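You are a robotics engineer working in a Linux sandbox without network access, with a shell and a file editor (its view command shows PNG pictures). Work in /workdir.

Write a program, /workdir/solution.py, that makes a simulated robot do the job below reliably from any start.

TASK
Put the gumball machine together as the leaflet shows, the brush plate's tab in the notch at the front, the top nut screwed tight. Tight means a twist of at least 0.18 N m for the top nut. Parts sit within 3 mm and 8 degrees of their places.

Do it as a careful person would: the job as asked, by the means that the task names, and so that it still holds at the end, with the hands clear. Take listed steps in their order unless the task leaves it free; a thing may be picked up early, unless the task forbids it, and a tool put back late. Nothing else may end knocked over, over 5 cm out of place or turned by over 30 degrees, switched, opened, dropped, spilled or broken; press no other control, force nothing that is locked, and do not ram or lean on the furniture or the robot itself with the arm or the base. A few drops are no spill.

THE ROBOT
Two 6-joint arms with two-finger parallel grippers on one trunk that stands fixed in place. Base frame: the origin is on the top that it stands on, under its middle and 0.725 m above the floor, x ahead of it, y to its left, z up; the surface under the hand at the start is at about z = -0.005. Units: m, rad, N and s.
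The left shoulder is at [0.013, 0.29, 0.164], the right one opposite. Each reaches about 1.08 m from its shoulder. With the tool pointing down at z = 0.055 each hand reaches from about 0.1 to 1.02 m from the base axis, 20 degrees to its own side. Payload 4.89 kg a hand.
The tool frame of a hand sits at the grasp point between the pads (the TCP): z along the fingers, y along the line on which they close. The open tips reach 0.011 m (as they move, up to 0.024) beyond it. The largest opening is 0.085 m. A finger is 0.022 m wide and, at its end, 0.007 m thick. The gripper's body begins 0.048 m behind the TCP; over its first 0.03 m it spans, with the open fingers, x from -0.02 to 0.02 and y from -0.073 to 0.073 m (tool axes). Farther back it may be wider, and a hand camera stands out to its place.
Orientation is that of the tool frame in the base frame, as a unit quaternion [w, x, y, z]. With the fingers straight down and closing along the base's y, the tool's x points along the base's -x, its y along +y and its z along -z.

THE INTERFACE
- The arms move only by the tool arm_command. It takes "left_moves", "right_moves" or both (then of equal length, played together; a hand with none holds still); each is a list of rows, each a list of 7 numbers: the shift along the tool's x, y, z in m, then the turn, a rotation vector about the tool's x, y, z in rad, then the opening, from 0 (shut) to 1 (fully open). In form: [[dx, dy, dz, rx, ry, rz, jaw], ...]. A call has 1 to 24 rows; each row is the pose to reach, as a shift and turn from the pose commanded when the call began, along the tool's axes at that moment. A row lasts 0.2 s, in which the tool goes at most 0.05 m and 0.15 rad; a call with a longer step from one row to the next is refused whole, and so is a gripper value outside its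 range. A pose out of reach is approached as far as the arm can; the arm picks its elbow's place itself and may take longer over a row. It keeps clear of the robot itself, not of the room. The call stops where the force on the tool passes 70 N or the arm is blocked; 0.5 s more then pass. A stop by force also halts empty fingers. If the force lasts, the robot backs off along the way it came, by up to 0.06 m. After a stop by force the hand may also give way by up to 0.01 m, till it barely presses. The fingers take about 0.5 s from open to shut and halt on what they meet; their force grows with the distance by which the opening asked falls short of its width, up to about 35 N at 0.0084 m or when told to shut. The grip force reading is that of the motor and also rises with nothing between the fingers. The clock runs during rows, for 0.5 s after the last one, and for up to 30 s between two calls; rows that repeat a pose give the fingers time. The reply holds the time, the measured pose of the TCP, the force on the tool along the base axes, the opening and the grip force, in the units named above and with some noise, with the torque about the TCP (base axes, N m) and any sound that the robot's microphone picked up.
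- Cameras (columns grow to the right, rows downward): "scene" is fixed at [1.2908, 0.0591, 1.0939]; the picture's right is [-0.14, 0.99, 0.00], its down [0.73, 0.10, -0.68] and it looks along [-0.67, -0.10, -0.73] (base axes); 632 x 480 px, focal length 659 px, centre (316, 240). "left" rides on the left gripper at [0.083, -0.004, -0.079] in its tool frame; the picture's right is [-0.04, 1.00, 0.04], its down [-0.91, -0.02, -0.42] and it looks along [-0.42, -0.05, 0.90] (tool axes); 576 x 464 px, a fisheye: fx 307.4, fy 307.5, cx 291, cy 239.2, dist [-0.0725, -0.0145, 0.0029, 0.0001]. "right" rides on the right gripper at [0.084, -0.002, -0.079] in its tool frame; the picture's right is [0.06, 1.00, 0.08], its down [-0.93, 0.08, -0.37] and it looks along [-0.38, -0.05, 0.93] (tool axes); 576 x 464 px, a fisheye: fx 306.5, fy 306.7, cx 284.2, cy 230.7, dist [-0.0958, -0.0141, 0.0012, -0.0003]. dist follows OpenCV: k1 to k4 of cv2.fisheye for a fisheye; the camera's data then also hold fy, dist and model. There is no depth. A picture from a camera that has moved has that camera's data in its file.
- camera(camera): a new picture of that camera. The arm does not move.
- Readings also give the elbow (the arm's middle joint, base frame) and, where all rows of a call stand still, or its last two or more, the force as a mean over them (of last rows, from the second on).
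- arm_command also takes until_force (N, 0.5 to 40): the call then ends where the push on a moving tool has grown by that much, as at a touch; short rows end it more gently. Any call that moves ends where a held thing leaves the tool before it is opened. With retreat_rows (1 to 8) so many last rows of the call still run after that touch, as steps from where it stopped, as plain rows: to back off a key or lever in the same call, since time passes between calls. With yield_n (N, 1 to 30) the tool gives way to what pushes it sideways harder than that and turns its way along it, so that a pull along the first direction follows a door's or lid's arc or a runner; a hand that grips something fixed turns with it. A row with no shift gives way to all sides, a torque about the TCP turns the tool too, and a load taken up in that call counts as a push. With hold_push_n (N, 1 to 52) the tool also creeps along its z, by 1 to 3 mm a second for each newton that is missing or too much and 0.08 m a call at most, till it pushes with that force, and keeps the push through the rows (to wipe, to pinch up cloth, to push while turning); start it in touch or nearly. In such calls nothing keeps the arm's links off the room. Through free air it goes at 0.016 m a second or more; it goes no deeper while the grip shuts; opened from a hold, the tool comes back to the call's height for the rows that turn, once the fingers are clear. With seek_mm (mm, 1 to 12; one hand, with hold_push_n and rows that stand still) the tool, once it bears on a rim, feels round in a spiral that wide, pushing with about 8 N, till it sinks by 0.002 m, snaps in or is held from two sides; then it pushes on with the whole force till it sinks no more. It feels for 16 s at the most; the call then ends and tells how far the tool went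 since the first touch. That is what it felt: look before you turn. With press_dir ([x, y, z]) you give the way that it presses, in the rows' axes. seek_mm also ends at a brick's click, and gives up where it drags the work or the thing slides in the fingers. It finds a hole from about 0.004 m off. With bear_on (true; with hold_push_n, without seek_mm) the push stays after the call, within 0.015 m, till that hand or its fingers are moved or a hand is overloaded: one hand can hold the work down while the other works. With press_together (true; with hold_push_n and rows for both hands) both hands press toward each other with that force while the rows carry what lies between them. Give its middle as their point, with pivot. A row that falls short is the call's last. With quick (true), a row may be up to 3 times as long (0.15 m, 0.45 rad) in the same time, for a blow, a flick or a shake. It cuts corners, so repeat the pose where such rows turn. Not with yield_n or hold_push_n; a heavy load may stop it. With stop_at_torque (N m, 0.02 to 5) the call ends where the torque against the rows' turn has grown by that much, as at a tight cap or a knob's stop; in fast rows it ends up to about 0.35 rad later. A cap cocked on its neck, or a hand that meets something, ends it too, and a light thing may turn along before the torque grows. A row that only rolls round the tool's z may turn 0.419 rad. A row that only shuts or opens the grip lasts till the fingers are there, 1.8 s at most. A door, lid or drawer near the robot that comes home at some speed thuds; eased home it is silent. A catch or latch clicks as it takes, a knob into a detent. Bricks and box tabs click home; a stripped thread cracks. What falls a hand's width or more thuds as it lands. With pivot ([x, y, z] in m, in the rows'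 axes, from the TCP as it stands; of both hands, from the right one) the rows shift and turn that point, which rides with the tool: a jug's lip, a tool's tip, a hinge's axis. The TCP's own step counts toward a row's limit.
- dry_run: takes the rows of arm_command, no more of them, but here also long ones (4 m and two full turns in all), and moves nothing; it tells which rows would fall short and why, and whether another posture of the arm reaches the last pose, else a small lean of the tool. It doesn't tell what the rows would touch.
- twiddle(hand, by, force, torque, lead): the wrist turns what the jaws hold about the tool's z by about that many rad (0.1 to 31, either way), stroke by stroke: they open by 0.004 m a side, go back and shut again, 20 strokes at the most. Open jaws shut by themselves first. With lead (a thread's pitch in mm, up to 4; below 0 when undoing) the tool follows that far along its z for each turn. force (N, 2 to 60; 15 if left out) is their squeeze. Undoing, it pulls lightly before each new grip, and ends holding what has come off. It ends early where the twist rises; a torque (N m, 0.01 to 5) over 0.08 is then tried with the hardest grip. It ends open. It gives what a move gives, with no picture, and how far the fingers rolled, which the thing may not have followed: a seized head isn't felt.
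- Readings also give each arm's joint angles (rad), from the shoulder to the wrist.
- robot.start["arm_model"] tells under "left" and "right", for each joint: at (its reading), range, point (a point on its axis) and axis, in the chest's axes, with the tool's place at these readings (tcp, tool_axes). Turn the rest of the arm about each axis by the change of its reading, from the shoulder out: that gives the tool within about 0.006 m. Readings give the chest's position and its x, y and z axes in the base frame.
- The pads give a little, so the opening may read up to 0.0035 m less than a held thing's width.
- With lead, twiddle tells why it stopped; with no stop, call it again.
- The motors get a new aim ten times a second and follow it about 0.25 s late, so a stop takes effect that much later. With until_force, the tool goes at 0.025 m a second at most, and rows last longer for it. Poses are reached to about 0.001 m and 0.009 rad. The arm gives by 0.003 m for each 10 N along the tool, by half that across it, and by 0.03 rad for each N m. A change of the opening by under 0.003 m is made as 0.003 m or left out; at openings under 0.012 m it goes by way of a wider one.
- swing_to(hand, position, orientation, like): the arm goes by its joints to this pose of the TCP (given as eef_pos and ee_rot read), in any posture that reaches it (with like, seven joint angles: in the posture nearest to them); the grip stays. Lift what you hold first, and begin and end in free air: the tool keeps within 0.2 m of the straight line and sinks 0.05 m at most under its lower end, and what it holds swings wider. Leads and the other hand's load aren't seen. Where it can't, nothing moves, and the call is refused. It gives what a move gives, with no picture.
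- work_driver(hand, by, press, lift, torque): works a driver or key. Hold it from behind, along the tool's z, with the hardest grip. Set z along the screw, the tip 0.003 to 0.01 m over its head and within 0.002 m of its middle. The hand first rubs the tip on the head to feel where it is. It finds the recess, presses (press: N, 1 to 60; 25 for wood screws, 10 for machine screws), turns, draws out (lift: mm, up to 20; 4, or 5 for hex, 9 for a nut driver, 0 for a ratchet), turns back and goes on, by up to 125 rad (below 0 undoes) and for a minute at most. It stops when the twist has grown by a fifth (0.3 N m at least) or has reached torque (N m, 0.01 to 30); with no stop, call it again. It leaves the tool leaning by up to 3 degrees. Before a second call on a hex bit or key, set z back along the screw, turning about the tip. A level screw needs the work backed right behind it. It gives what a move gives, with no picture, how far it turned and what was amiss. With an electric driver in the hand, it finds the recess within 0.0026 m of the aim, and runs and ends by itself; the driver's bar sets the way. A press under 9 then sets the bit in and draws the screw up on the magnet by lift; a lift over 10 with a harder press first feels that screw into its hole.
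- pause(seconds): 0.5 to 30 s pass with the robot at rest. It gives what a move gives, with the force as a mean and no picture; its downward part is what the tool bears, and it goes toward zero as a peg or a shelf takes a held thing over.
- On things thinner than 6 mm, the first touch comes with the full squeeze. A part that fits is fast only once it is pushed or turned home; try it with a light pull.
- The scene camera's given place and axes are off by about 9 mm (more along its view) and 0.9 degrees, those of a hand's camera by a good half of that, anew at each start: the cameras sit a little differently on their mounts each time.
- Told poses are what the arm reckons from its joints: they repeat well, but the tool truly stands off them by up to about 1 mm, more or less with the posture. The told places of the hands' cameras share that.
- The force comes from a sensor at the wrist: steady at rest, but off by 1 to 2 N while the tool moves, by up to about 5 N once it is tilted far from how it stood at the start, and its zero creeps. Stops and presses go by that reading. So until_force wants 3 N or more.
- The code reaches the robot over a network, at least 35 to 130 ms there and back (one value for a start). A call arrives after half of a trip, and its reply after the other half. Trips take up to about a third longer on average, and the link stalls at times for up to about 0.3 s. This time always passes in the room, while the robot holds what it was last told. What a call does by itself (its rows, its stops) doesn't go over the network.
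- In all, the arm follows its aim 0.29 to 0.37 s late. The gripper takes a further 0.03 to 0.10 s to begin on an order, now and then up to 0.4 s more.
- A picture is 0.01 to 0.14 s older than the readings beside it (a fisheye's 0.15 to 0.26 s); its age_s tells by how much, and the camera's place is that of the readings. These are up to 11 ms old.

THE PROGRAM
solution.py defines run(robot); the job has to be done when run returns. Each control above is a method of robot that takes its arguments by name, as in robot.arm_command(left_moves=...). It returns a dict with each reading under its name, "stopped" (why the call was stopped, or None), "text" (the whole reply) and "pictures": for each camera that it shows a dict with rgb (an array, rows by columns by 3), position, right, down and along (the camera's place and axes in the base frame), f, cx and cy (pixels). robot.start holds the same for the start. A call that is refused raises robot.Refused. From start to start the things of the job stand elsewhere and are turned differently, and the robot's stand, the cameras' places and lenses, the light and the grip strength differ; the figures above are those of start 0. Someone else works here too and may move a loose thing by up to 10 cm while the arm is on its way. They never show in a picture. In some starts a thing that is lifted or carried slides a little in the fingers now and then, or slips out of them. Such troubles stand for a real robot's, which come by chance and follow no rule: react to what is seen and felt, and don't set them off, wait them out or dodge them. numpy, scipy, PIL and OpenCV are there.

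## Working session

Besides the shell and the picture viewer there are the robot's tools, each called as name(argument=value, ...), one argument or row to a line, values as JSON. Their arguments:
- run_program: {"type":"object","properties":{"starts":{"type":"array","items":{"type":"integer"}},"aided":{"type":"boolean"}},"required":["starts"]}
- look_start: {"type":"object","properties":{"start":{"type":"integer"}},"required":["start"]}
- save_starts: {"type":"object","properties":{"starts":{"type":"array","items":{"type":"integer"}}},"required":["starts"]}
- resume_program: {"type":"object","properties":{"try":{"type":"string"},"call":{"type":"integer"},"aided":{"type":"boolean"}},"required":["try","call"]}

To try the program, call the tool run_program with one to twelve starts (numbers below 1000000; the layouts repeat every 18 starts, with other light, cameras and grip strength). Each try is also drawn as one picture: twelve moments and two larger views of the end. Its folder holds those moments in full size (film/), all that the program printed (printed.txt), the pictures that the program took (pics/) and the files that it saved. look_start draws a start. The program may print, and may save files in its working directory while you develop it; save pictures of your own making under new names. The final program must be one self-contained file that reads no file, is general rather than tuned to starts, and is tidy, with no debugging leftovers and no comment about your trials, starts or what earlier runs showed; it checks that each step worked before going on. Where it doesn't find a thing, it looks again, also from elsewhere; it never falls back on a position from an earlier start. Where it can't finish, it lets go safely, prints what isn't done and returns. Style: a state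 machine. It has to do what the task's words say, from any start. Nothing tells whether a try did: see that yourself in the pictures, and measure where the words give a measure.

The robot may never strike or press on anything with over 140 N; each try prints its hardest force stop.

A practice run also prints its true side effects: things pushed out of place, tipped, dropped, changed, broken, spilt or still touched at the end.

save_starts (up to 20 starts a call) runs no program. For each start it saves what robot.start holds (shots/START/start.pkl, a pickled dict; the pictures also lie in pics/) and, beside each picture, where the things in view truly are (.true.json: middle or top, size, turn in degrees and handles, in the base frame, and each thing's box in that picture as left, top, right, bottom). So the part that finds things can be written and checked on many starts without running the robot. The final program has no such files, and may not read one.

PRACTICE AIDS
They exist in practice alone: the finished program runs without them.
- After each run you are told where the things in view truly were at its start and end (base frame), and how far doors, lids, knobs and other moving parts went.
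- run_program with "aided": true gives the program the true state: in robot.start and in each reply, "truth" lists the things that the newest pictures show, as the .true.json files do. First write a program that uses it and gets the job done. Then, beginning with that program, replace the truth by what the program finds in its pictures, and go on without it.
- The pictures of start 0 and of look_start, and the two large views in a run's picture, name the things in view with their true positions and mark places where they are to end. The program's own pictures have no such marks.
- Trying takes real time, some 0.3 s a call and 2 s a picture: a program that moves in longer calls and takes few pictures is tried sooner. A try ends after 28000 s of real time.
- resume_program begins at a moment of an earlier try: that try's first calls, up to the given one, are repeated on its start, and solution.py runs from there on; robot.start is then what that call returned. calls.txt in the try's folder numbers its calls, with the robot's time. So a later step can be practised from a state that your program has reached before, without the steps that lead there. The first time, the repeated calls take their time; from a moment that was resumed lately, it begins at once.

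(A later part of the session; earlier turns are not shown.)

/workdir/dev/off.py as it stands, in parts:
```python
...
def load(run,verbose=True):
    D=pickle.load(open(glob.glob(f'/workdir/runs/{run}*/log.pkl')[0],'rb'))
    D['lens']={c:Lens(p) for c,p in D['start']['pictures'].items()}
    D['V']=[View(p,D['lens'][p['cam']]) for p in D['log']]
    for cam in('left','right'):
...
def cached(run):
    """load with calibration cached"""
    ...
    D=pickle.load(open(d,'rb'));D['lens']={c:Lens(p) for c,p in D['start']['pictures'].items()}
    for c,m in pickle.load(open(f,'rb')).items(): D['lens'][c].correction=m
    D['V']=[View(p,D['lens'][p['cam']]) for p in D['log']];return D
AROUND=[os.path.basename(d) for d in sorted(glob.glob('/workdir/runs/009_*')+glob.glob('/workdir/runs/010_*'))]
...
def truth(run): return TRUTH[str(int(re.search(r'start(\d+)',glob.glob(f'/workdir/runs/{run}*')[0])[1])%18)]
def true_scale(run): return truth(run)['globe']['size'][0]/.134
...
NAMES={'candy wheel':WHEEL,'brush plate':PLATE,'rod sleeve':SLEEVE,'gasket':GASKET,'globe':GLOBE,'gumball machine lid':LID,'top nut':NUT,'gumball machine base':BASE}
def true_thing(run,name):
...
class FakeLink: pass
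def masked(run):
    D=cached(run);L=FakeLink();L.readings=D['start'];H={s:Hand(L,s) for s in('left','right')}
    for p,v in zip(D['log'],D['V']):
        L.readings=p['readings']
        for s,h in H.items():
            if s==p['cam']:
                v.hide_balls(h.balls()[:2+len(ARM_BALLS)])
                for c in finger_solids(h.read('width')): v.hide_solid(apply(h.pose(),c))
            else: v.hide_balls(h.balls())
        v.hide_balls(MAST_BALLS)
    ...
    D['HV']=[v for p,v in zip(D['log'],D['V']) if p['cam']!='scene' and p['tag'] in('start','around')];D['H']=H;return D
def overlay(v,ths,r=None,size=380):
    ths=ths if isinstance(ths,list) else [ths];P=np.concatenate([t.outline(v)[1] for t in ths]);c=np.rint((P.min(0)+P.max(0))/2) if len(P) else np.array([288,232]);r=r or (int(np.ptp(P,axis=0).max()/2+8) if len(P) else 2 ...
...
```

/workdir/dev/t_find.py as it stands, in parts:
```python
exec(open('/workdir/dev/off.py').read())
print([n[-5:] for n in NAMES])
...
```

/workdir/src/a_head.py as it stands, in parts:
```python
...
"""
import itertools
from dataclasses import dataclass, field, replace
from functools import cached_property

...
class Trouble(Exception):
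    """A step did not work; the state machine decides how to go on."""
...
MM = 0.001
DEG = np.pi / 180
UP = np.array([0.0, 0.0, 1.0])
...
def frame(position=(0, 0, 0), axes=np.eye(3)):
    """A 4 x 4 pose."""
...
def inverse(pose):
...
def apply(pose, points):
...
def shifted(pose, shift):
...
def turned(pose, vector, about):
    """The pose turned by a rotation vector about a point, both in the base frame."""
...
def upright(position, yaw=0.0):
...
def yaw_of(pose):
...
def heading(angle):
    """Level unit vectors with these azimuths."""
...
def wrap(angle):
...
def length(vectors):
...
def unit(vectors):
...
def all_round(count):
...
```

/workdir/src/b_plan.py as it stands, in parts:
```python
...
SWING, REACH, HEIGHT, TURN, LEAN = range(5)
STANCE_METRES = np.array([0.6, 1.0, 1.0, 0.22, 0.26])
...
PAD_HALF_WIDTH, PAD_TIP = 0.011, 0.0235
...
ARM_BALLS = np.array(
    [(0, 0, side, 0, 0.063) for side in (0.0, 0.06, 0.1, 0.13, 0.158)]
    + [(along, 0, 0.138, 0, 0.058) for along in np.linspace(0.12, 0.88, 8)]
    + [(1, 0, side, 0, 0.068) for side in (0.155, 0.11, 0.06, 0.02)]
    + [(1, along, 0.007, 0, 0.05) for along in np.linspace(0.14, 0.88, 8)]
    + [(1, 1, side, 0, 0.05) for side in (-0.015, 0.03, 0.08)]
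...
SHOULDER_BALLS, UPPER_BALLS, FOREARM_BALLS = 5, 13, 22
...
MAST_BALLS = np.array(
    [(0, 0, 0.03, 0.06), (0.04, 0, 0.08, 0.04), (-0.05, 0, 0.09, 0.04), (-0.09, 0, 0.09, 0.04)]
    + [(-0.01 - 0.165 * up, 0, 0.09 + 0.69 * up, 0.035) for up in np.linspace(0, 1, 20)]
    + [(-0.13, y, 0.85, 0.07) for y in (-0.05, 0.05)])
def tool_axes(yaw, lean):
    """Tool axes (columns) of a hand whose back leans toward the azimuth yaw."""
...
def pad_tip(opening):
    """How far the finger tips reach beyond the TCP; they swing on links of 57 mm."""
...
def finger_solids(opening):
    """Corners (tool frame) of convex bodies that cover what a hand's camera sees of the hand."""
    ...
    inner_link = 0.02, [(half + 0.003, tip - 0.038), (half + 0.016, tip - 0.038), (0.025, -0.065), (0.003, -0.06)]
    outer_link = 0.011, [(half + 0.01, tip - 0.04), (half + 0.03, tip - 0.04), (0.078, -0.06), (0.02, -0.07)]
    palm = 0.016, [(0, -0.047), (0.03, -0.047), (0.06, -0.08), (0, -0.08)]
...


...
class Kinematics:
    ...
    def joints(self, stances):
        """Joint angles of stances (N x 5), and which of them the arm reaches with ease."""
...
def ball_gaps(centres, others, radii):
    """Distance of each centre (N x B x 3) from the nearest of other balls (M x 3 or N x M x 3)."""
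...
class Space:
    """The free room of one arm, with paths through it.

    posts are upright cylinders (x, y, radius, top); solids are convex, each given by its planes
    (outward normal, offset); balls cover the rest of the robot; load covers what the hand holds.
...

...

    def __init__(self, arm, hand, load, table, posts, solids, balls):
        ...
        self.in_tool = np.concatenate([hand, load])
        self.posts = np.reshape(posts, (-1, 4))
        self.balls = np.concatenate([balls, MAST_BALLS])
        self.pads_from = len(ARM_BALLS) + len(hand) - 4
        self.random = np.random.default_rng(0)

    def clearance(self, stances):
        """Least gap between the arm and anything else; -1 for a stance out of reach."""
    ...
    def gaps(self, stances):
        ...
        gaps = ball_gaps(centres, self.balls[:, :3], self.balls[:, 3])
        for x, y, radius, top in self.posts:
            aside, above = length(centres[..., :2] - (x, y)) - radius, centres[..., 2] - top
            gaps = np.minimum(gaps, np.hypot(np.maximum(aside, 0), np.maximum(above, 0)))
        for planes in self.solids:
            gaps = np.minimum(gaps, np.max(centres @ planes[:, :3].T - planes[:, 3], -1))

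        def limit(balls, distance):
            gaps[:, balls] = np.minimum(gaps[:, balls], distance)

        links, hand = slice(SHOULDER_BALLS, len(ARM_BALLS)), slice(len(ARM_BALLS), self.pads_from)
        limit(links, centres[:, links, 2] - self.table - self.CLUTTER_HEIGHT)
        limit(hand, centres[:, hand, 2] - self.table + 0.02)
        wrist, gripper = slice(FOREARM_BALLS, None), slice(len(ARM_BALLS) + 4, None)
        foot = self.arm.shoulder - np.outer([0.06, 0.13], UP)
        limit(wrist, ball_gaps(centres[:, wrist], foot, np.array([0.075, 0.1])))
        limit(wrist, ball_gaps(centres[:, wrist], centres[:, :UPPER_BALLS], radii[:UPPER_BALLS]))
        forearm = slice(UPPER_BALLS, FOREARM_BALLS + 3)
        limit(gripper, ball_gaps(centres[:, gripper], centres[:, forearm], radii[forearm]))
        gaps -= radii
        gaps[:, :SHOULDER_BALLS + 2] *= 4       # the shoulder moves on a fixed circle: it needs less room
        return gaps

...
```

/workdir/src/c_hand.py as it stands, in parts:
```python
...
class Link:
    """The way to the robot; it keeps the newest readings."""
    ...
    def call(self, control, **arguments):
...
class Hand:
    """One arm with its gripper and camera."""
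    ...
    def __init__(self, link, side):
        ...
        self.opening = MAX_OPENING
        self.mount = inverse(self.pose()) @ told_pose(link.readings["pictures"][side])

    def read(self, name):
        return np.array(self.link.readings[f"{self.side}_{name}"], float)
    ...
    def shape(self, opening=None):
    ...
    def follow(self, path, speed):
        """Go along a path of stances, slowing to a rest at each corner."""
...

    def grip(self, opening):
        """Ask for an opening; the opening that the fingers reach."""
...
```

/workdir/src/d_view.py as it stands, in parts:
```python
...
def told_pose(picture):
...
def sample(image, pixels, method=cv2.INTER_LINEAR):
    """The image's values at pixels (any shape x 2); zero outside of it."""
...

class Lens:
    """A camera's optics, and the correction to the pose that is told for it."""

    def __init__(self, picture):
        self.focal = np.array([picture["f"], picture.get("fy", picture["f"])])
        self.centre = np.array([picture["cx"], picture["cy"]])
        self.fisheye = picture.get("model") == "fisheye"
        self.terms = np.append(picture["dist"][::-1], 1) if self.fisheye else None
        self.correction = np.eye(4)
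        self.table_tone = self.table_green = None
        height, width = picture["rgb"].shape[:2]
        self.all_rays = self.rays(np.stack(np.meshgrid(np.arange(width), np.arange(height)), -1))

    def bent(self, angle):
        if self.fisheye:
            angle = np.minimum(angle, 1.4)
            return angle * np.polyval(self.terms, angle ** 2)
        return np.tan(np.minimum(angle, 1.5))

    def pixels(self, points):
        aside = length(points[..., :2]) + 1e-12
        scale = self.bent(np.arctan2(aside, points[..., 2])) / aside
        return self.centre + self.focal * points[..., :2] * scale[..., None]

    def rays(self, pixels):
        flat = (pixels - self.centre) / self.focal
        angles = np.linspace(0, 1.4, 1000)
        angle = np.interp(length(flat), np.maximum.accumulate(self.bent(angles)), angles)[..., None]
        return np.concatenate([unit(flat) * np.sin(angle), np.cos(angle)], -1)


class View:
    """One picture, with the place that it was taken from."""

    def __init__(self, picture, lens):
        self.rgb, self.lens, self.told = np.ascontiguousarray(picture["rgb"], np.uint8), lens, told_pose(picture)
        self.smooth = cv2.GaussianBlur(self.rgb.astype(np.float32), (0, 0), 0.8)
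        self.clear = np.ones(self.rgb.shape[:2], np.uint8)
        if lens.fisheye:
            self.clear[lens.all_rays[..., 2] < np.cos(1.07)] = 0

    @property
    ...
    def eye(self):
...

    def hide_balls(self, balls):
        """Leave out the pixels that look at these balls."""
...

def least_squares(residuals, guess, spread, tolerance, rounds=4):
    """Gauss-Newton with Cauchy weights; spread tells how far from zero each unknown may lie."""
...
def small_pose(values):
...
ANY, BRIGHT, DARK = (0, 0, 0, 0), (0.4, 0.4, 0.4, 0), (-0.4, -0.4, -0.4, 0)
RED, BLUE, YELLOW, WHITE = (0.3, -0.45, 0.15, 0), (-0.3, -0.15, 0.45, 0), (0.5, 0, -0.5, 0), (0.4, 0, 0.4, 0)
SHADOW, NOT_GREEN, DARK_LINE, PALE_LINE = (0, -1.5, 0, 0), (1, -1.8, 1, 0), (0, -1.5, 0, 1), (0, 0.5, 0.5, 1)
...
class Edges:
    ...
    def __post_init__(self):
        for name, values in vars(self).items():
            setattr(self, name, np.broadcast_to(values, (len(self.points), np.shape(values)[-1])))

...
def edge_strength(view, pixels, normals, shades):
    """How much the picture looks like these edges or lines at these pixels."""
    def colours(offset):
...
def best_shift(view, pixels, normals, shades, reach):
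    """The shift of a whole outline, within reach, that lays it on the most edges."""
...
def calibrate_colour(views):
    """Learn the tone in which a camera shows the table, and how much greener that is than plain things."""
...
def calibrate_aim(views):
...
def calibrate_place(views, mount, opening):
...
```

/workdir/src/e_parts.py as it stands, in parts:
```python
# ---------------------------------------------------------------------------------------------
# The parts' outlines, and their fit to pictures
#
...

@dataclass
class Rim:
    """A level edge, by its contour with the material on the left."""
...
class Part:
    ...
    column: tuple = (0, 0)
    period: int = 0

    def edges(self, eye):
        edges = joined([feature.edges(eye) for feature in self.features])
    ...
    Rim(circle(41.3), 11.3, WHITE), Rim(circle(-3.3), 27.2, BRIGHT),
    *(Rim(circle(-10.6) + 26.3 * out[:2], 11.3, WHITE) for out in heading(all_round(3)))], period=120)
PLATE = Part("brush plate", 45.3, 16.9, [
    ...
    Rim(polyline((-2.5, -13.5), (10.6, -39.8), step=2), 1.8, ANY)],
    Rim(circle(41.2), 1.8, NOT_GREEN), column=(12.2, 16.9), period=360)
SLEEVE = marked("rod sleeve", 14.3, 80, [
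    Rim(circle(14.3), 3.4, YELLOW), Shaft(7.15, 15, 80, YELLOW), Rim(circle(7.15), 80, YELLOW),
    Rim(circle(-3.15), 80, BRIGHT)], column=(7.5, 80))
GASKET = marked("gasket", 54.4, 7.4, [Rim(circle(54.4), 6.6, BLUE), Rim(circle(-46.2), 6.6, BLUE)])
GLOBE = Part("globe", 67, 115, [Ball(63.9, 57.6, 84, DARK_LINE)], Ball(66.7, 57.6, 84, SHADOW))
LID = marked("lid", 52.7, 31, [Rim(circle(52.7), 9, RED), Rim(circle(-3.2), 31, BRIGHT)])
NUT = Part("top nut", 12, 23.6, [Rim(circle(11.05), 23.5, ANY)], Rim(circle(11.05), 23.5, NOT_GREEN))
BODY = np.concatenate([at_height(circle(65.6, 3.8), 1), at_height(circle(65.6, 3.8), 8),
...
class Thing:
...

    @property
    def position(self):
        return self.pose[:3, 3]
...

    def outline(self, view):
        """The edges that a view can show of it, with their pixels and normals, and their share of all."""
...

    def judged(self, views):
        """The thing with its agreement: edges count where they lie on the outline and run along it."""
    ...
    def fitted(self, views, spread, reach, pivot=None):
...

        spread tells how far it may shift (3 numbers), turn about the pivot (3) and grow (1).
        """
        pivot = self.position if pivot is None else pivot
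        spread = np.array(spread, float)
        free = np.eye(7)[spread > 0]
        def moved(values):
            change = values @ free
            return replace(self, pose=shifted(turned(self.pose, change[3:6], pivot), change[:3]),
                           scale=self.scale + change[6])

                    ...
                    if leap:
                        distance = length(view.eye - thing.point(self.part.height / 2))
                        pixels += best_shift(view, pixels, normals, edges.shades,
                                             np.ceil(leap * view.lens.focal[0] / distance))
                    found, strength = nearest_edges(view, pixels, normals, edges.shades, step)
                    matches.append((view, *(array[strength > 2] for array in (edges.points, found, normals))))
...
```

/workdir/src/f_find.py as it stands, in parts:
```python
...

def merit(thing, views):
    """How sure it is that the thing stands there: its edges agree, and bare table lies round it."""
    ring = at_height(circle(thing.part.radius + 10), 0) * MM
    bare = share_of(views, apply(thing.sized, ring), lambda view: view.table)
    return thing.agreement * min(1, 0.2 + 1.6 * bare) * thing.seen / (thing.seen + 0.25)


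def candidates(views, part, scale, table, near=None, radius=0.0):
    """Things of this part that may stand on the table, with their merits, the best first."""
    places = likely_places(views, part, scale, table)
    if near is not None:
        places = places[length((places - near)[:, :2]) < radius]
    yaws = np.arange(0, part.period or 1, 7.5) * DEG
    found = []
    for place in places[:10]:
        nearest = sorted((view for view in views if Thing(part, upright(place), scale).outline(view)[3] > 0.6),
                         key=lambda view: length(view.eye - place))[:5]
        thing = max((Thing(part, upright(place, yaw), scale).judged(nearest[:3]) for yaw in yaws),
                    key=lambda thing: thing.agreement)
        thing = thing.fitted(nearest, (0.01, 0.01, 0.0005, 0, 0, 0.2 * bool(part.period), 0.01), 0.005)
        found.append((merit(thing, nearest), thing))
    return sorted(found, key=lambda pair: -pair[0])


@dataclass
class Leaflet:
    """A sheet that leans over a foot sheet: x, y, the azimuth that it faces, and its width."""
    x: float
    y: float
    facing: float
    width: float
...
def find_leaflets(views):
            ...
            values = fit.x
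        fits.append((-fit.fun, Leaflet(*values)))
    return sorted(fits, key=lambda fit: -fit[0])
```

View /tmp/v.png

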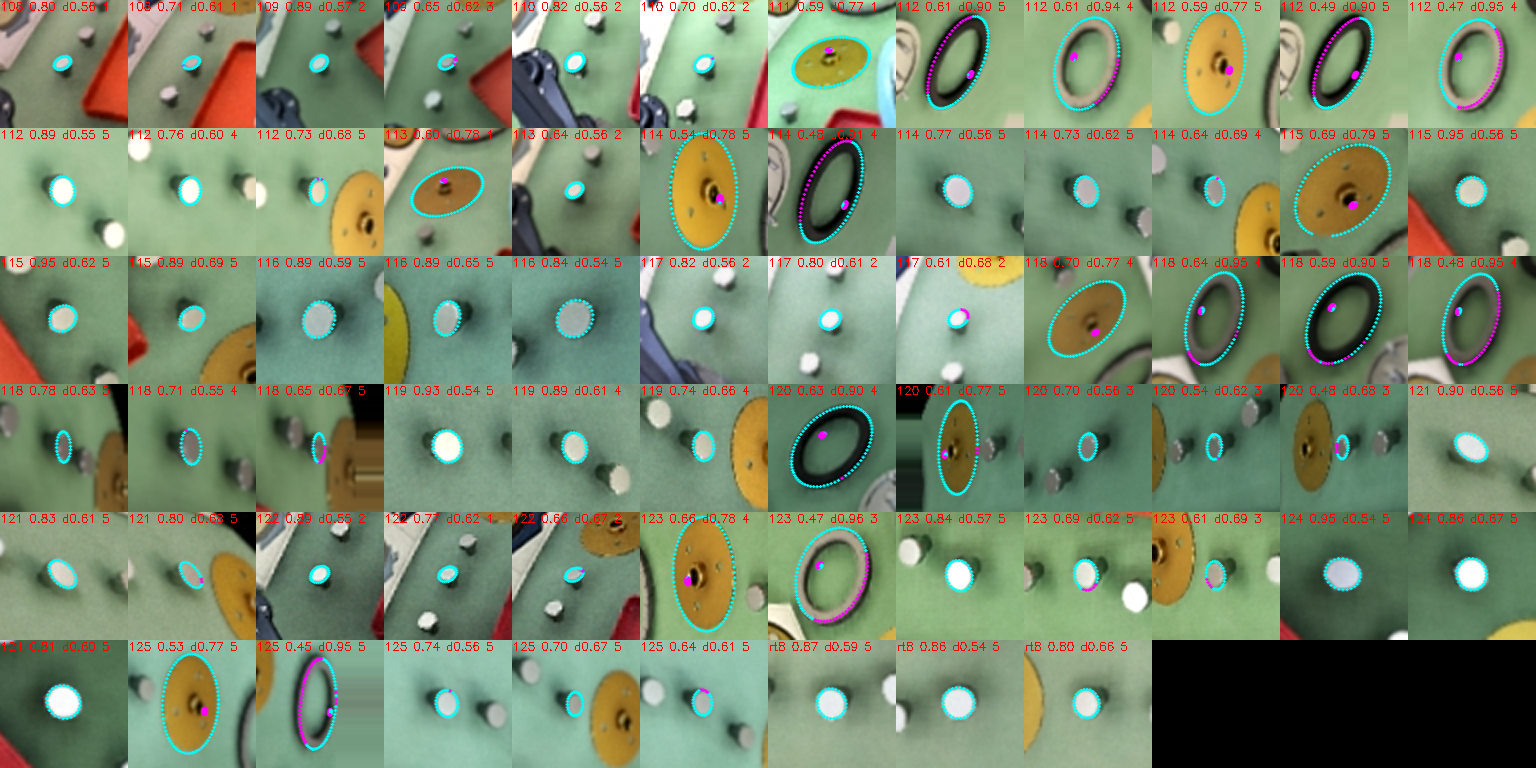

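```bash
cd /workdir; python3 - <<'E'
s=open('src/d_view.py').read()
a=s.index('class View:');b=s.index('    @property\n    def pose')
s=s[:a]+'''class View:
    """One picture, with the place that it was taken from; balls and solids cover what blocks the sight."""

    def __init__(self, picture, lens, balls=np.zeros((0, 4)), solids=()):
        self.rgb, self.lens, self.told = np.ascontiguousarray(picture["rgb"], np.uint8), lens, told_pose(picture)
        self.smooth = cv2.GaussianBlur(self.rgb.astype(np.float32), (0, 0), 0.8)
        self.balls, self.solids = balls, list(solids)
        self.clear = self.unblocked()

'''+s[b:]
a=s.index('    def hide_balls');b=s.index('def least_squares')
s=s[:a]+'''    def unblocked(self):
        """Which pixels have a free sight."""
        centres = apply(inverse(self.pose), self.balls[:, :3])
        limits = np.sqrt(np.maximum(1 - (self.balls[:, 3] / length(centres)) ** 2, 0))
        clear = np.all(self.lens.all_rays[2::4, 2::4] @ unit(centres).T < limits, -1)
        clear = cv2.resize(np.uint8(clear), self.rgb.shape[1::-1]) * (self.lens.all_rays[..., 2] > np.cos(1.07))
        for corners in self.solids:
            between = np.linspace(corners[:, None], corners[None], 4).reshape(-1, 3)
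            cv2.fillConvexPoly(clear, cv2.convexHull(np.int32(np.rint(self.pixels(between)))), 0)
        return clear

    def without(self, solids):
        """The same view, but blind for what these solids cover."""
        view = copy.copy(self)
        view.solids = self.solids + list(solids)
        view.clear = view.unblocked()
        return view


'''+s[b:]
a=s.index('class Lens:');b=s.index('class View:')
s=s[:a]+'''class Lens:
    """A hand camera's fisheye optics, the correction to the pose that is told for it, and its colours."""

    def __init__(self, picture):
        self.focal = np.array([picture["f"], picture["fy"]])
        self.centre = np.array([picture["cx"], picture["cy"]])
        self.terms = np.append(picture["dist"][::-1], 1)
        self.correction = np.eye(4)
        self.table_tone = self.table_green = None
        height, width = picture["rgb"].shape[:2]
        self.all_rays = self.rays(np.stack(np.meshgrid(np.arange(width), np.arange(height)), -1))

    def bent(self, angle):
        angle = np.minimum(angle, 1.4)
        return angle * np.polyval(self.terms, angle ** 2)

    def pixels(self, points):
        aside = length(points[..., :2]) + 1e-12
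        scale = self.bent(np.arctan2(aside, points[..., 2])) / aside
        return self.centre + self.focal * points[..., :2] * scale[..., None]

    def rays(self, pixels):
        flat = (pixels - self.centre) / self.focal
        angles = np.linspace(0, 1.4, 1000)
        angle = np.interp(length(flat), np.maximum.accumulate(self.bent(angles)), angles)[..., None]
        return np.concatenate([unit(flat) * np.sin(angle), np.cos(angle)], -1)


'''+s[b:]
open('src/d_view.py','w').write(s)
s=open('src/a_head.py').read()
s=s.replace("import itertools\n","import copy\nimport itertools\n").replace("from functools","from enum import Enum, auto\nfrom functools")
open('src/a_head.py','w').write(s)

s=open('src/c_hand.py').read()
s=s.replace('''told_pose(link.readings["pictures"][side])
''','''told_pose(link.readings["pictures"][side])
        self.lens = Lens(link.readings["pictures"][side])
''')
open('src/c_hand.py','w').write(s)

s=open('src/b_plan.py').read()
s=s.replace('''    posts are upright cylinders (x, y, radius, top); solids''','''    posts are upright cylinders (x, y, radius, top, whether the gripper is meant to come close); solids''')
s=s.replace("self.posts = np.reshape(posts, (-1, 4))","self.posts = posts")
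s=s.replace('''        self.pads_from = len(ARM_BALLS) + len(hand) - 4
''','''        self.load_from = len(ARM_BALLS) + len(hand)
''')
s=s.replace('''        for x, y, radius, top in self.posts:
            aside, above = length(centres[..., :2] - (x, y)) - radius, centres[..., 2] - top
            gaps = np.minimum(gaps, np.hypot(np.maximum(aside, 0), np.maximum(above, 0)))
        for planes in self.solids:
            gaps = np.minimum(gaps, np.max(centres @ planes[:, :3].T - planes[:, 3], -1))

        def limit(balls, distance):
            gaps[:, balls] = np.minimum(gaps[:, balls], distance)

        links, hand = slice(SHOULDER_BALLS, len(ARM_BALLS)), slice(len(ARM_BALLS), self.pads_from)
        limit(links, centres[:, links, 2] - self.table - self.CLUTTER_HEIGHT)
        limit(hand, centres[:, hand, 2] - self.table + 0.02)
''','''
        def limit(balls, distance):
            gaps[:, balls] = np.minimum(gaps[:, balls], distance)

        for x, y, radius, top, close in self.posts:
            balls = slice(len(ARM_BALLS) + 4 if close else None)
            aside, above = length(centres[:, balls, :2] - (x, y)) - radius, centres[:, balls, 2] - top
            limit(balls, np.hypot(np.maximum(aside, 0), np.maximum(above, 0)))
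        for planes in self.solids:
            limit(slice(None), np.max(centres @ planes[:, :3].T - planes[:, 3], -1))
        links, hand = slice(SHOULDER_BALLS, len(ARM_BALLS)), slice(len(ARM_BALLS), self.load_from - 4)
        limit(links, centres[:, links, 2] - self.table - self.CLUTTER_HEIGHT)
        limit(hand, centres[:, hand, 2] - self.table + 0.04)
        limit(slice(self.load_from, None), centres[:, self.load_from:, 2] - self.table)
''')
s=s.replace("outer_link = 0.011, [(half + 0.01, tip - 0.04), (half + 0.03, tip - 0.04), (0.078, -0.06), (0.02, -0.07)]","outer_link = 0.012, [(half + 0.01, tip - 0.041), (half + 0.032, tip - 0.044), (0.064 + half / 4, -0.066),\n                         (0.02, -0.08)]")
open('src/b_plan.py','w').write(s)

s=open('src/e_parts.py').read()
s=s.replace('''        spread tells how far it may shift (3 numbers), turn about the pivot (3) and grow (1).
        """
        pivot = self.position if pivot is None else pivot
''','''        spread tells how far it may shift (3 numbers) and turn (3) in the pivot's frame, and grow (1).
        """
        pivot = frame(self.position) if pivot is None else pivot
''').replace('''pose=shifted(turned(self.pose, change[3:6], pivot), change[:3]),
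                           scale=''','''pose=pivot @ small_pose(change) @ inverse(pivot) @ self.pose,
                           scale=''')
s=s.replace('''    def outline(self, view):''','''    def balls(self):
        """Balls (x, y, z, radius) that cover it."""
        radius, half = self.part.radius, self.part.height / 2
        size = max(min(radius, half), 15)
        centres = (half * UP + max(radius - size, 0) * heading(all_round(8))
                   + max(half - size, 0) * np.outer(np.linspace(-1, 1, 8), UP))
        return at_height(apply(self.sized, MM * centres), 1.2 * size * self.scale * MM)

    def solids(self):
        """Corners of convex bodies that cover what can't be seen through."""
        return [apply(self.sized, MM * np.concatenate([at_height(contour, height) for height in heights]))
                for contour, *heights in self.part.opaque]

    def outline(self, view):''')
s=s.replace("    period: int = 0\n","    period: int = 0\n    opaque: list = ()\n")
s=s.replace("], period=120)","], period=120,\n    opaque=[(circle(43)[::3], 0, 12)])")
s=s.replace("period=360)","period=360,\n    opaque=[(np.concatenate([arc(47, -78, 78)[::3], circle(14)[::3]]), 0, 4), (circle(13.5), 0, 17)])")
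s=s.replace("column=(7.5, 80))","column=(7.5, 80), opaque=[(circle(16), 0, 4), (circle(8.5), 0, 80)])")
s=s.replace("Rim(circle(-46.2), 6.6, BLUE)])","Rim(circle(-46.2), 6.6, BLUE)],\n                opaque=[(np.concatenate([circle(56)[at:at + 7:3], circle(45)[at:at + 7:3]]), 0, 7.4)\n                        for at in range(0, 72, 6)])")
s=s.replace("Rim(circle(-3.2), 31, BRIGHT)])","Rim(circle(-3.2), 31, BRIGHT)],\n             opaque=[(circle(54.5)[::3], 4, 10)])")
s=s.replace("23.5, NOT_GREEN))","23.5, NOT_GREEN),\n           opaque=[(circle(13), 0, 24)])")
open('src/e_parts.py','w').write(s)

s=open('src/f_find.py').read()
a=s.index('def merit');b=s.index('@dataclass\nclass Leaflet')
s=s[:a]+'''def merit(thing, views):
    """How sure it is that the thing stands there: its edges agree, and bare table lies round it."""
    def share(radius, height, mask):
        return share_of(views, apply(thing.sized, at_height(circle(radius), height) * MM), mask)

    bare = share(thing.part.radius + 10, 0, lambda view: view.table)
    coloured = thing.part is not LID or share(35, 14, lambda view: view.red) > 0.4
    return coloured * thing.agreement * min(1, 0.3 + 1.6 * bare) * min(1, thing.seen + 0.3)


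def nearest_views(views, thing):
    return sorted((view for view in views if thing.outline(view)[3] > 0.5),
                  key=lambda view: length(view.eye - thing.position))[:5]


def search(views, part, scale, table, allowed, loose=False):
    """The part on the table, at a place that is allowed, or None. With loose, scale and table are guesses."""
    spread = (0.01, 0.01, 0.005 * loose, 0, 0, 0.2 * bool(part.period), 0.05 * loose)
    best, least = None, 0.5
    for place in list(filter(allowed, likely_places(views, part, scale, table)))[:10]:
        things = [Thing(part, upright(place, yaw * DEG), scale) for yaw in np.arange(0, part.period or 1, 6)]
        nearest = nearest_views(views, things[0])
        if len(nearest) > 1 or (nearest and length(nearest[0].eye - place) < 0.45):
            thing = max(things, key=lambda thing: thing.promise(nearest[:3], 0.003)).fitted(nearest, spread, 0.005)
            if merit(thing, nearest) > least:
                best, least = thing, merit(thing, nearest)
    return best


'''+s[b:]
s=s.replace('''        fits.append((-fit.fun, Leaflet(*values)))
    return sorted(fits, key=lambda fit: -fit[0])
''','''        leaflet = Leaflet(*values)
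        face = leaflet.placed([leaflet.border(-margin)[0] for margin in np.linspace(0.02, 0.12, 8)])
        fits.append((-fit.fun * min(1, share_of(views, face, lambda view: view.ink) / 0.1), leaflet))
    leaflets = []
    for score, leaflet in sorted(fits, key=lambda fit: -fit[0]):
        if score > 0.3 and all(np.hypot(leaflet.x - other.x, leaflet.y - other.y) > 0.3 for other in leaflets):
            leaflets.append(leaflet)
    return leaflets
''')
open('src/f_find.py','w').write(s)

s=open('src/e_parts.py').read()
s=s.replace('''    def judged(self, views):''','''    def promise(self, views, reach):
        """How much of an edge its outline finds when it is shifted within reach."""
        total = 0.0
        for view in views:
            edges, pixels, normals, share = self.outline(view)
            if share > 0.3:
                pixels += best_shift(view, pixels, normals, edges.shades, self.in_pixels(view, reach))
                total += np.sqrt(np.clip(edge_strength(view, pixels, normals, edges.shades), 0, 40)).mean()
        return total

    def in_pixels(self, view, size):
        return np.ceil(size * view.lens.focal[0] / length(view.eye - self.point(self.part.height / 2)))

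    def judged(self, views):''')
s=s.replace('''                        distance = length(view.eye - thing.point(self.part.height / 2))
                        pixels += best_shift(view, pixels, normals, edges.shades,
                                             np.ceil(leap * view.lens.focal[0] / distance))
''','''                        pixels += best_shift(view, pixels, normals, edges.shades, thing.in_pixels(view, leap))
''')
open('src/e_parts.py','w').write(s)
E
cat > src/g_bench.py <<'E'


# ---------------------------------------------------------------------------------------------
# The bench: what stands where, and how the arms get about
# ---------------------------------------------------------------------------------------------

PARTS = (WHEEL, PLATE, SLEEVE, GASKET, GLOBE, LID, NUT)
HIGH_WRIST = 0.66


class Bench:
    """things holds the base and the parts that lie on the table; built lists those on the machine."""

    def __init__(self, robot):
        self.link = Link(robot)
        self.hands = [Hand(self.link, side) for side in ("left", "right")]
        self.scale, self.table = 1.06, -0.005
        self.things, self.built, self.leaflets = {}, [], []

    def other(self, hand):
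        return self.hands[hand is self.hands[0]]

    def view(self, hand, picture):
        balls = np.concatenate([hand.balls()[:2 + len(ARM_BALLS)], self.other(hand).balls(), MAST_BALLS])
        fingers = [apply(hand.pose(), corners) for corners in finger_solids(hand.read("width"))]
        return View(picture, hand.lens, balls, fingers)

    def look(self, hand):
        return self.view(hand, self.link.call("camera", camera=hand.side)["pictures"][hand.side])

    # Moving

    def space(self, hand, close_to=None, load=None, other=True):
        """The room for a hand. load is a thing in its tool frame; without other, that arm can make way."""
        posts = []
        for part, thing in self.things.items():
            sizes = [(part.radius, part.height)]
            if part is BASE:
                sizes = [(80, 70), (48, 98), (8, 236)] + [(67, 200)] * (GLOBE in self.built)
            posts += [(*thing.position[:2], radius * self.scale * MM, thing.point(height)[2], part is close_to)
                      for radius, height in sizes]
        return Space(hand.arm, hand.shape(), load.balls() if load else np.zeros((0, 4)), self.table, posts,
                     [leaflet.planes() for leaflet in self.leaflets], self.other(hand).balls()[:None if other else 3])

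    def travel(self, hand, stance, close_to=None, load=None):
        path = self.space(hand, close_to, load).path(hand.stance(), stance)
        if path is None:
            raise Trouble(f"no free way for the {hand.side} arm")
        hand.follow(path, 0.14 if load else 0.2)

    def make_way(self, hand, stances):
        """Put the other arm where it leaves this hand room for these stances and the ways between them."""
        idle = self.other(hand)
        route = np.concatenate([np.linspace(*leg, 6) for leg in itertools.pairwise([hand.stance(), *stances])])
        centres, radii = hand.arm.balls(route, hand.shape())
        parked = np.array([idle.stance()] + [(swing, reach, HIGH_WRIST, idle.stance()[TURN], 0)
                                             for swing in np.arange(-2.6, 2.61, 0.13) for reach in (0.2, 0.4)])
        idle_centres, idle_radii = idle.arm.balls(parked, idle.shape())
        room = np.min(ball_gaps(idle_centres, centres.reshape(-1, 3), np.tile(radii, len(route))) - idle_radii, 1)
        space = self.space(idle)
        turning = np.linspace(parked * [0, 1, 1, 1, 1] + parked[0] * [1, 0, 0, 0, 0], parked, 12)[2:]
        free = self.space(idle, other=False).clearance(turning).min(0) > 0.02
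        worth = np.minimum(room, 0.12) - 0.03 * np.abs(parked[:, SWING] - parked[0, SWING]) - 1.0 * ~free
        for best in np.argsort(-worth)[:3]:
            if worth[best] < min(room[0], 0.12) + 0.005:
                return
            path = space.path(parked[0], parked[best])
            if path:
                return idle.follow(path, 0.2)

    def look_at(self, point, distance, hands=None, taken=()):
        """A view of a point from above, from as far as can be from the views that were taken."""
        options = []
        for hand in hands or self.hands:
            yaws, leans = (values.ravel() for values in np.meshgrid(all_round(24), np.array([0, 25, 45]) * DEG))
            axes = tool_axes(yaws, leans)
            eyes = point - distance * axes @ hand.mount[:3, 2]
            stances = hand.arm.stance(eyes - axes @ hand.mount[:3, 3], yaws, leans)
            room = self.space(hand, other=False).clearance(stances)
            worth = 4 * np.minimum(room, 0.04) - 0.06 * length((stances - hand.stance()) * STANCE_METRES)
            worth += np.min([length(eyes - view.eye) for view in taken] or [0], 0)
            options += [(worth[at], hand, stances[at]) for at in np.flatnonzero(room > 0.012)]
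        for _, hand, stance in sorted(options, key=lambda option: -option[0])[:12:3]:
            with contextlib.suppress(Trouble):
                self.make_way(hand, [stance])
                self.travel(hand, stance)
                return self.look(hand)
        raise Trouble("no place to look from")

    # Finding

    def look_round(self):
        """Raise both hands over all that may stand on the table, look about, and calibrate the cameras."""
        views = {hand: [self.view(hand, self.link.robot.start["pictures"][hand.side])] for hand in self.hands}
        for hand in self.hands:
            start, high = hand.stance(), hand.stance()
            high[HEIGHT] = HIGH_WRIST
            upward = np.linspace(start, high, 12)
            high[REACH] = np.clip(start[REACH], 0.3, 0.58) if start[REACH] > 0 else -0.22
            hand.follow([start, *upward[hand.arm.joints(upward)[1]][-1:], high], 0.2)
        for hand, own in views.items():
            stance = hand.stance()
            sense = 1 if stance[TURN] > 0 else -1
            for turn, lean in ((2.2, 40), (1.1, -5), (0, 45), (-1.1, -5), (-2.2, 40)):
                stance[[TURN, LEAN]] = sense * turn, lean * DEG
                with contextlib.suppress(Trouble):
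                    self.travel(hand, stance)
                    own.append(self.look(hand))
            self.draw_in(hand)
            calibrate_aim(own)
            calibrate_place(own, hand.mount, hand.read("width"))
            for view in own:
                view.clear = view.unblocked()
            calibrate_colour(own)
        return sum(views.values(), [])

    def draw_in(self, hand):
        """Bring the hand upright and near its shoulder; an arm that reaches backward comes round to the front."""
        stance = hand.stance()
        backward = stance[REACH] < 0
        stance[[REACH, HEIGHT, LEAN]] = (-0.2, 0.74, 0) if backward else (0.35, HIGH_WRIST, 0)
        self.travel(hand, stance)
        if backward:
            stance[REACH] = 0.2
            hand.swing_to(stance)

    def may_lie(self, part, place):
        """A part of this machine lies near its base (other nuts lie farther off), and not in another thing."""
        apart = {other: length((thing.position - place)[:2]) for other, thing in self.things.items()
                 if other is not part}
        return (apart.get(BASE, 0) < (0.48 if part is NUT else 0.65)
                and all(distance > other.radius * MM * (0.85 if other in (BASE, PLATE) else 1)
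                        for other, distance in apart.items()))

    def find(self, part, views, near=None, loose=False):
        """Search the views for a part, anywhere or near a place; whether it was found."""
        def allowed(place):
            return self.may_lie(part, place) and (near is None or length((place - near)[:2]) < 0.16)

        thing = search(views, part, self.scale, self.table, allowed, loose)
        if thing:
            self.things[part] = thing
        return bool(thing)

    def hunt(self, parts, views, middle):
        """Find these parts, looking from ever more places round the middle where they don't show."""
        spots = [middle + reach * out for reach, count in ((0, 1), (0.2, 5), (0.4, 9))
                 for out in heading(all_round(count))]

        def known(spot):
            points = spot + 0.07 * heading(all_round(12))
            return sum(np.mean(sample(view.clear * (view.paper < 0.5), view.pixels(points), cv2.INTER_NEAREST))
                       / length(view.eye - spot) ** 2 for view in views)

        missing = [part for part in parts if not self.find(part, views)]
        while missing and spots:
            spots.sort(key=known)
            with contextlib.suppress(Trouble):
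                views.append(self.look_at(spots.pop(0), 0.36 if {BASE, GLOBE}.isdisjoint(missing) else 0.46))
                missing = [part for part in missing if not self.find(part, views)]
        if missing:
            raise Trouble("not found: " + ", ".join(part.name for part in missing))

    def survey(self):
        views = self.look_round()
        self.leaflets = find_leaflets(views)
        plain = [self.things[part] for part in (BASE, WHEEL, LID, GASKET) if self.find(part, views, loose=True)]
        if plain:
            self.scale, self.table = np.median([(thing.scale, thing.position[2]) for thing in plain], 0)
        self.find(GLOBE, views)
        self.hunt([BASE], views, np.array([0.45, 0, self.table]))
        self.hunt([GLOBE, WHEEL, LID, GASKET, SLEEVE, PLATE, NUT], views + self.measure_base(views),
                  self.things[BASE].position)

    def measure_base(self, far_views=()):
        """Take the base's size, height and front from close by; the views that were taken for it."""
        views = []
        face = at_height(polyline((61, -15), (61, 15)), 45) * MM
        while len(views) < 6:
            views.append(self.look_at(self.things[BASE].point(70), 0.34, taken=views))
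            base = self.things[BASE].fitted(views, (0.01, 0.01, 0.001, 0, 0, 0.1, 0.005), 0.006)
            if base.judged(views[-1:]).agreement < 0.4:
                views = views[-1:]
                self.hunt([BASE], views, base.position)
                far_views = []
                continue
            sides = [replace(base, pose=base.pose @ upright((0, 0, 0), turn)) for turn in all_round(4)]
            chrome = [np.mean([0.5] + [1 - red for view in [*views, *far_views] for red in face_colours(side, view)])
                      for side in sides]
            if len(views) >= 3 and np.diff(np.sort(chrome))[-1] > 0.25:
                self.things[BASE] = sides[np.argmax(chrome)]
                self.scale, self.table = base.scale, base.position[2]
                return views
        raise Trouble("the front of the base was not made out")


def face_colours(base, view):
    """Which points on the base's front are red in a view: on the coin plate, none are."""
    points = at_height(polyline((62, -15), (62, 15)), 42) * MM
    facing = unit(apply(inverse(base.pose), view.eye) - points * base.scale)[:, 0] > 0.12
    pixels = view.pixels(apply(base.sized, points))
    return np.float32(sample(view.red, pixels, cv2.INTER_NEAREST))[
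        facing & (sample(view.clear, pixels, cv2.INTER_NEAREST) > 0)]
E
sed -i 's/^import copy/import contextlib\nimport copy/' src/a_head.py
python3 - <<'E'
s=open('/workdir/src/c_hand.py').read()
s=s.replace('''    def grip(self, opening):''','''    def swing_to(self, stance):
        pose = self.arm.pose(stance)
        self.link.call("swing_to", hand=self.side, position=pose[:3, 3].tolist(),
                       orientation=np.roll(Rotation.from_matrix(pose[:3, :3]).as_quat(), 1).tolist(),
                       like=np.insert(self.arm.joints(stance[None])[0][0], 2, 0).tolist())

    def grip(self, opening):''')
open('/workdir/src/c_hand.py','w').write(s)
E
cat > src/h_grips.py <<'E'


# ---------------------------------------------------------------------------------------------
# How each part is held, and where it goes (mm at scale 1)
# ---------------------------------------------------------------------------------------------

@dataclass
class Step:
    part: Part
    leans: tuple        # degrees; the hand leans so that the rod passes it by
    width: float        # of what the pads close on
    aside: float        # of the grip from the part's axis: rings are taken by their wall
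    low: float          # height of the pads' lowest point on the part
    entry: float        # height on the machine at which the part's foot meets its guide
    seat: float         # height on the machine at which it ends


STEPS = [
    Step(WHEEL, (50,), 14, 0, 12.3, 227, 69.5),
    Step(PLATE, (50,), 24, 0, 6, 227, 81),
    Step(SLEEVE, (40, 50), 14.3, 0, 58, 227, 97),
    Step(GASKET, (42, 50), 8.2, 50.3, 2, 94, 69.5),
    Step(GLOBE, (0, 15), 4, 48.3, 104, 94, 77),
    Step(LID, (40, 20, 0), 23.8, 0, 20.5, 227, 185.5),
    Step(NUT, (0,), 24, 0, 12, 227, 216)]
HOVER = 0.1


@dataclass
class Grip:
    """A way to hold a step's part. side tells on which side of a ring's axis the hand is."""
    hand: Hand
    step: Step
    lean: float
    side: int
    pick_yaw: float = 0.0
    place_yaw: float = 0.0

    def stance(self, foot, yaw, scale):
        """The stances that hold the part upright with its foot there; foot and yaw broadcast."""
        axes = tool_axes(yaw, self.lean)
        edge = -PAD_HALF_WIDTH * min(1, self.lean / (45 * DEG))
        on_axis = (edge, -self.side * self.step.aside * scale * MM, pad_tip(self.step.width * scale * MM))
        rise = self.step.low * scale * MM + (edge + PAD_HALF_WIDTH) * np.sin(self.lean)
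        return self.hand.arm.stance(foot + rise * UP - axes @ on_axis, yaw, self.lean)


def room_for(bench, grip, close_to, feet, yaws):
    """The least clearance of a grip over these places of the part's foot, for each yaw."""
    stances = grip.stance(np.array(feet)[:, None], yaws, bench.scale)
    space = bench.space(grip.hand, close_to, other=False)
    space.in_tool = grip.hand.shape(grip.step.width * MM + 0.014)
    return space.clearance(stances).min(0), stances


def possible_grips(bench, step):
    """Grips with which one hand can take the part from the table to its seat, the best first."""
    thing, base, yaws = bench.things[step.part], bench.things[BASE], all_round(48)
    turns = yaws
    if step.part.period:
        turns = yaw_of(base.pose) - yaw_of(thing.pose) + np.arange(0, 360, step.part.period) * DEG
    options = []
    for hand, lean, side in itertools.product(bench.hands, step.leans, (1, -1) if step.aside else (0,)):
        grip = Grip(hand, step, lean * DEG, side)
        pick_room, picks = room_for(bench, grip, step.part, [thing.position, thing.position + HOVER * UP], yaws)
        place_room, places = room_for(bench, grip, BASE, [base.point(step.seat), base.point(250)], yaws + turns[0])
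        ends = (np.arange(48)[:, None] + np.rint((turns - turns[0]) / yaws[1]).astype(int)) % 48
        room = np.minimum(pick_room[:, None], place_room[ends])
        pick_turn, place_turn = picks[0, :, TURN, None], places[0, ends, TURN]
        worth = (np.minimum(room, 0.035) + 0.1 * np.minimum(place_room[ends], 0.06) - 0.004 * step.leans.index(lean)
                 - 0.001 * (np.abs(pick_turn - place_turn) + 0.5 * pick_turn ** 2 + place_turn ** 2))
        pick, turn = np.unravel_index(np.argmax(worth), worth.shape)
        if room[pick, turn] > 0.004:
            options.append((worth[pick, turn], room[pick, turn],
                            replace(grip, pick_yaw=yaws[pick], place_yaw=yaws[pick] + turns[turn])))
    return sorted(options, key=lambda option: -option[0])
E
python3 - <<'E'
s=open('/workdir/dev/off.py').read()
a=s.index('def masked');b=s.index('def overlay')
s=s[:a]+'''def masked(run):
    D=cached(run);R=FakeLink();R.start=D['start'];B=Bench(R)
    for h in B.hands: h.lens=D['lens'][h.side]
    for i,p in enumerate(D['log']):
        B.link.readings=p['readings']
        if p['cam']!='scene': D['V'][i]=B.view(B.hands[p['cam']=='right'],p)
    for c in('left','right'): calibrate_colour([v for p,v in zip(D['log'],D['V']) if p['cam']==c and p['tag'] in('start','around')])
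    D['HV']=[v for p,v in zip(D['log'],D['V']) if p['cam']!='scene' and p['tag'] in('start','around')];D['B']=B;return D
'''+s[b:]
s=s.replace("{c:Lens(p) for c,p in D['start']['pictures'].items()}","{c:Lens(p) for c,p in D['start']['pictures'].items() if c!='scene'}").replace("View(p,D['lens'][p['cam']]) for p in D['log']]","View(p,D['lens'][p['cam']]) if p['cam']!='scene' else None for p in D['log']]").replace(".items(): D['lens'][c].correction=m",".items():\n        if c!='scene': D['lens'][c].correction=m")
open('/workdir/dev/off.py','w').write(s)
E
cat > dev/t_plan.py <<'E'
exec(open('/workdir/dev/off.py').read())
for r in AROUND[int(sys.argv[1])::2]:
    D=masked(r);B=D['B'];views=D['HV'];t0=time.time()
    B.leaflets=find_leaflets(views)
    plain=[B.things[p] for p in (BASE,WHEEL,LID,GASKET) if B.find(p,views,loose=True)]
    B.scale,B.table=np.median([(t.scale,t.position[2]) for t in plain],0)
    miss=[p.name for p in (BASE,GLOBE,WHEEL,LID,GASKET,SLEEVE,PLATE,NUT) if not B.find(p,views)]
    T={NAMES[n]:true_thing(r,n) for n in NAMES if n in truth(r)}
    err=max(length(B.things[p].position-t.position) for p,t in T.items() if p in B.things)
    b=B.things[BASE];sides=[replace(b,pose=b.pose@upright((0,0,0),a)) for a in all_round(4)];ch=[np.mean([.5]+[1-x for v in views for x in face_colours(s,v)]) for s in sides];B.things[BASE]=sides[np.argmax(ch)]
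    print(r[-3:],len(B.leaflets),len(plain),'ds %.3f dz %.1f err %.1f'%(B.scale-true_scale(r),(B.table-T[GLOBE].position[2])*1e3,err*1e3),miss,np.sort(ch)[2:].round(2),BASE in T and round(wrap(yaw_of(B.things[BASE].pose)-yaw_of(T[BASE].pose))/DEG),'%.0fs'%(time.time()-t0),end=' ')
    B.things.update(T);pickle.dump(({p.name:t.pose for p,t in B.things.items()},[vars(l) for l in B.leaflets],B.scale,B.table),open(f'/workdir/runs/{r}/scene.pkl','wb'))
    print(' '.join('%s%d:%.0f'%(o[0][2].hand.side[0],round(o[0][2].lean/DEG),o[0][1]*1e3) if o else 'NONE' for o in [possible_grips(B,s) for s in STEPS]))
E
python3 dev/t_plan.py 0 > /tmp/o1 2>&1 & python3 dev/t_plan.py 1 > /tmp/o2 2>&1; wait; cat /tmp/o1 /tmp/o2 | sort
```

```text
108 1 4 ds 0.002 dz 0.9 err 2.8 [] [0.5  0.97] 0 11s r50:50 r50:45 l40:25 r42:63 r0:84 r40:58 l0:13
109 1 4 ds -0.001 dz 0.5 err 1.9 [] [0.04 0.99] 0 10s r50:10 r50:15 r40:57 r42:42 r0:82 r40:78 r0:31
110 1 4 ds -0.003 dz 0.5 err 1.4 [] [0.5  0.99] 0 10s r50:55 r50:45 r40:67 r42:66 r0:64 r40:56 r0:16
111 1 4 ds -0.003 dz 0.1 err 1.6 ['brush plate'] [0.5  0.98] 0 9s r50:63 r50:26 r40:23 r42:38 r0:83 r40:50 l0:62
112 2 4 ds -0.001 dz -1.0 err 1.7 [] [0.04 0.96] 0 9s NONE r50:9 l40:23 NONE r0:82 r40:42 NONE
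113 2 4 ds 0.001 dz -0.5 err 1.6 [] [0.5  0.99] 0 9s r50:62 r50:34 r40:73 r42:63 r0:56 r40:73 r0:34
114 2 4 ds 0.006 dz -1.2 err 1.9 [] [0.01 0.5 ] 1 11s NONE l50:24 l40:72 r42:27 r0:43 r20:37 r0:40
115 2 4 ds 0.005 dz -0.9 err 4.2 [] [0.5  0.99] False 11s r50:42 r50:18 r40:36 r42:41 r0:85 r40:47 r0:16
116 2 4 ds 0.004 dz 0.8 err 1.5 [] [0.04 0.99] 0 12s l50:36 l50:24 l40:38 l50:47 l0:47 l40:40 NONE
117 2 4 ds -0.005 dz 1.7 err 2.8 [] [0.01 0.98] -1 9s r50:35 r50:61 r40:38 r42:36 r0:80 r40:68 l0:29
118 2 3 ds 0.007 dz -1.8 err 2.7 [] [0.5 0.5] 90 9s NONE NONE r40:54 r42:14 r15:36 r20:38 l0:85
119 2 4 ds 0.007 dz -4.0 err 4.3 [] [0.04 0.98] 0 10s NONE NONE r40:23 r42:7 r0:56 r20:34 NONE
120 2 4 ds -0.002 dz 1.5 err 2.8 [] [0.5 0.5] 180 8s l50:43 l50:26 l40:35 l42:64 r0:84 l40:37 r0:13
121 2 4 ds 0.001 dz -1.7 err 1.9 [] [0.04 0.5 ] 0 11s l50:20 l50:43 r40:39 r42:43 l0:66 r40:64 l0:25
122 1 4 ds 0.001 dz -0.7 err 1.6 [] [0.5  0.99] -1 12s r50:35 r50:16 r40:37 r42:67 r0:72 r40:88 r0:26
123 2 4 ds 0.005 dz 0.6 err 3.2 [] [0.01 0.99] 0 9s l50:21 NONE l40:37 l42:37 l0:81 l40:45 NONE
124 2 4 ds 0.010 dz -1.0 err 2.1 [] [0.5  0.99] 1 9s r50:61 r50:37 r40:52 r42:39 r0:86 r40:39 r0:44
125 2 4 ds -0.002 dz -1.4 err 2.1 [] [0.5  0.98] 0 9s r50:48 NONE r40:24 r42:18 r0:45 r20:37 r0:35
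rt8 2 4 ds 0.006 dz -1.8 err 3.8 [] [0.02 0.99] 0 12s l50:36 l50:24 l40:38 l50:47 l0:50 l40:40 NONE
```

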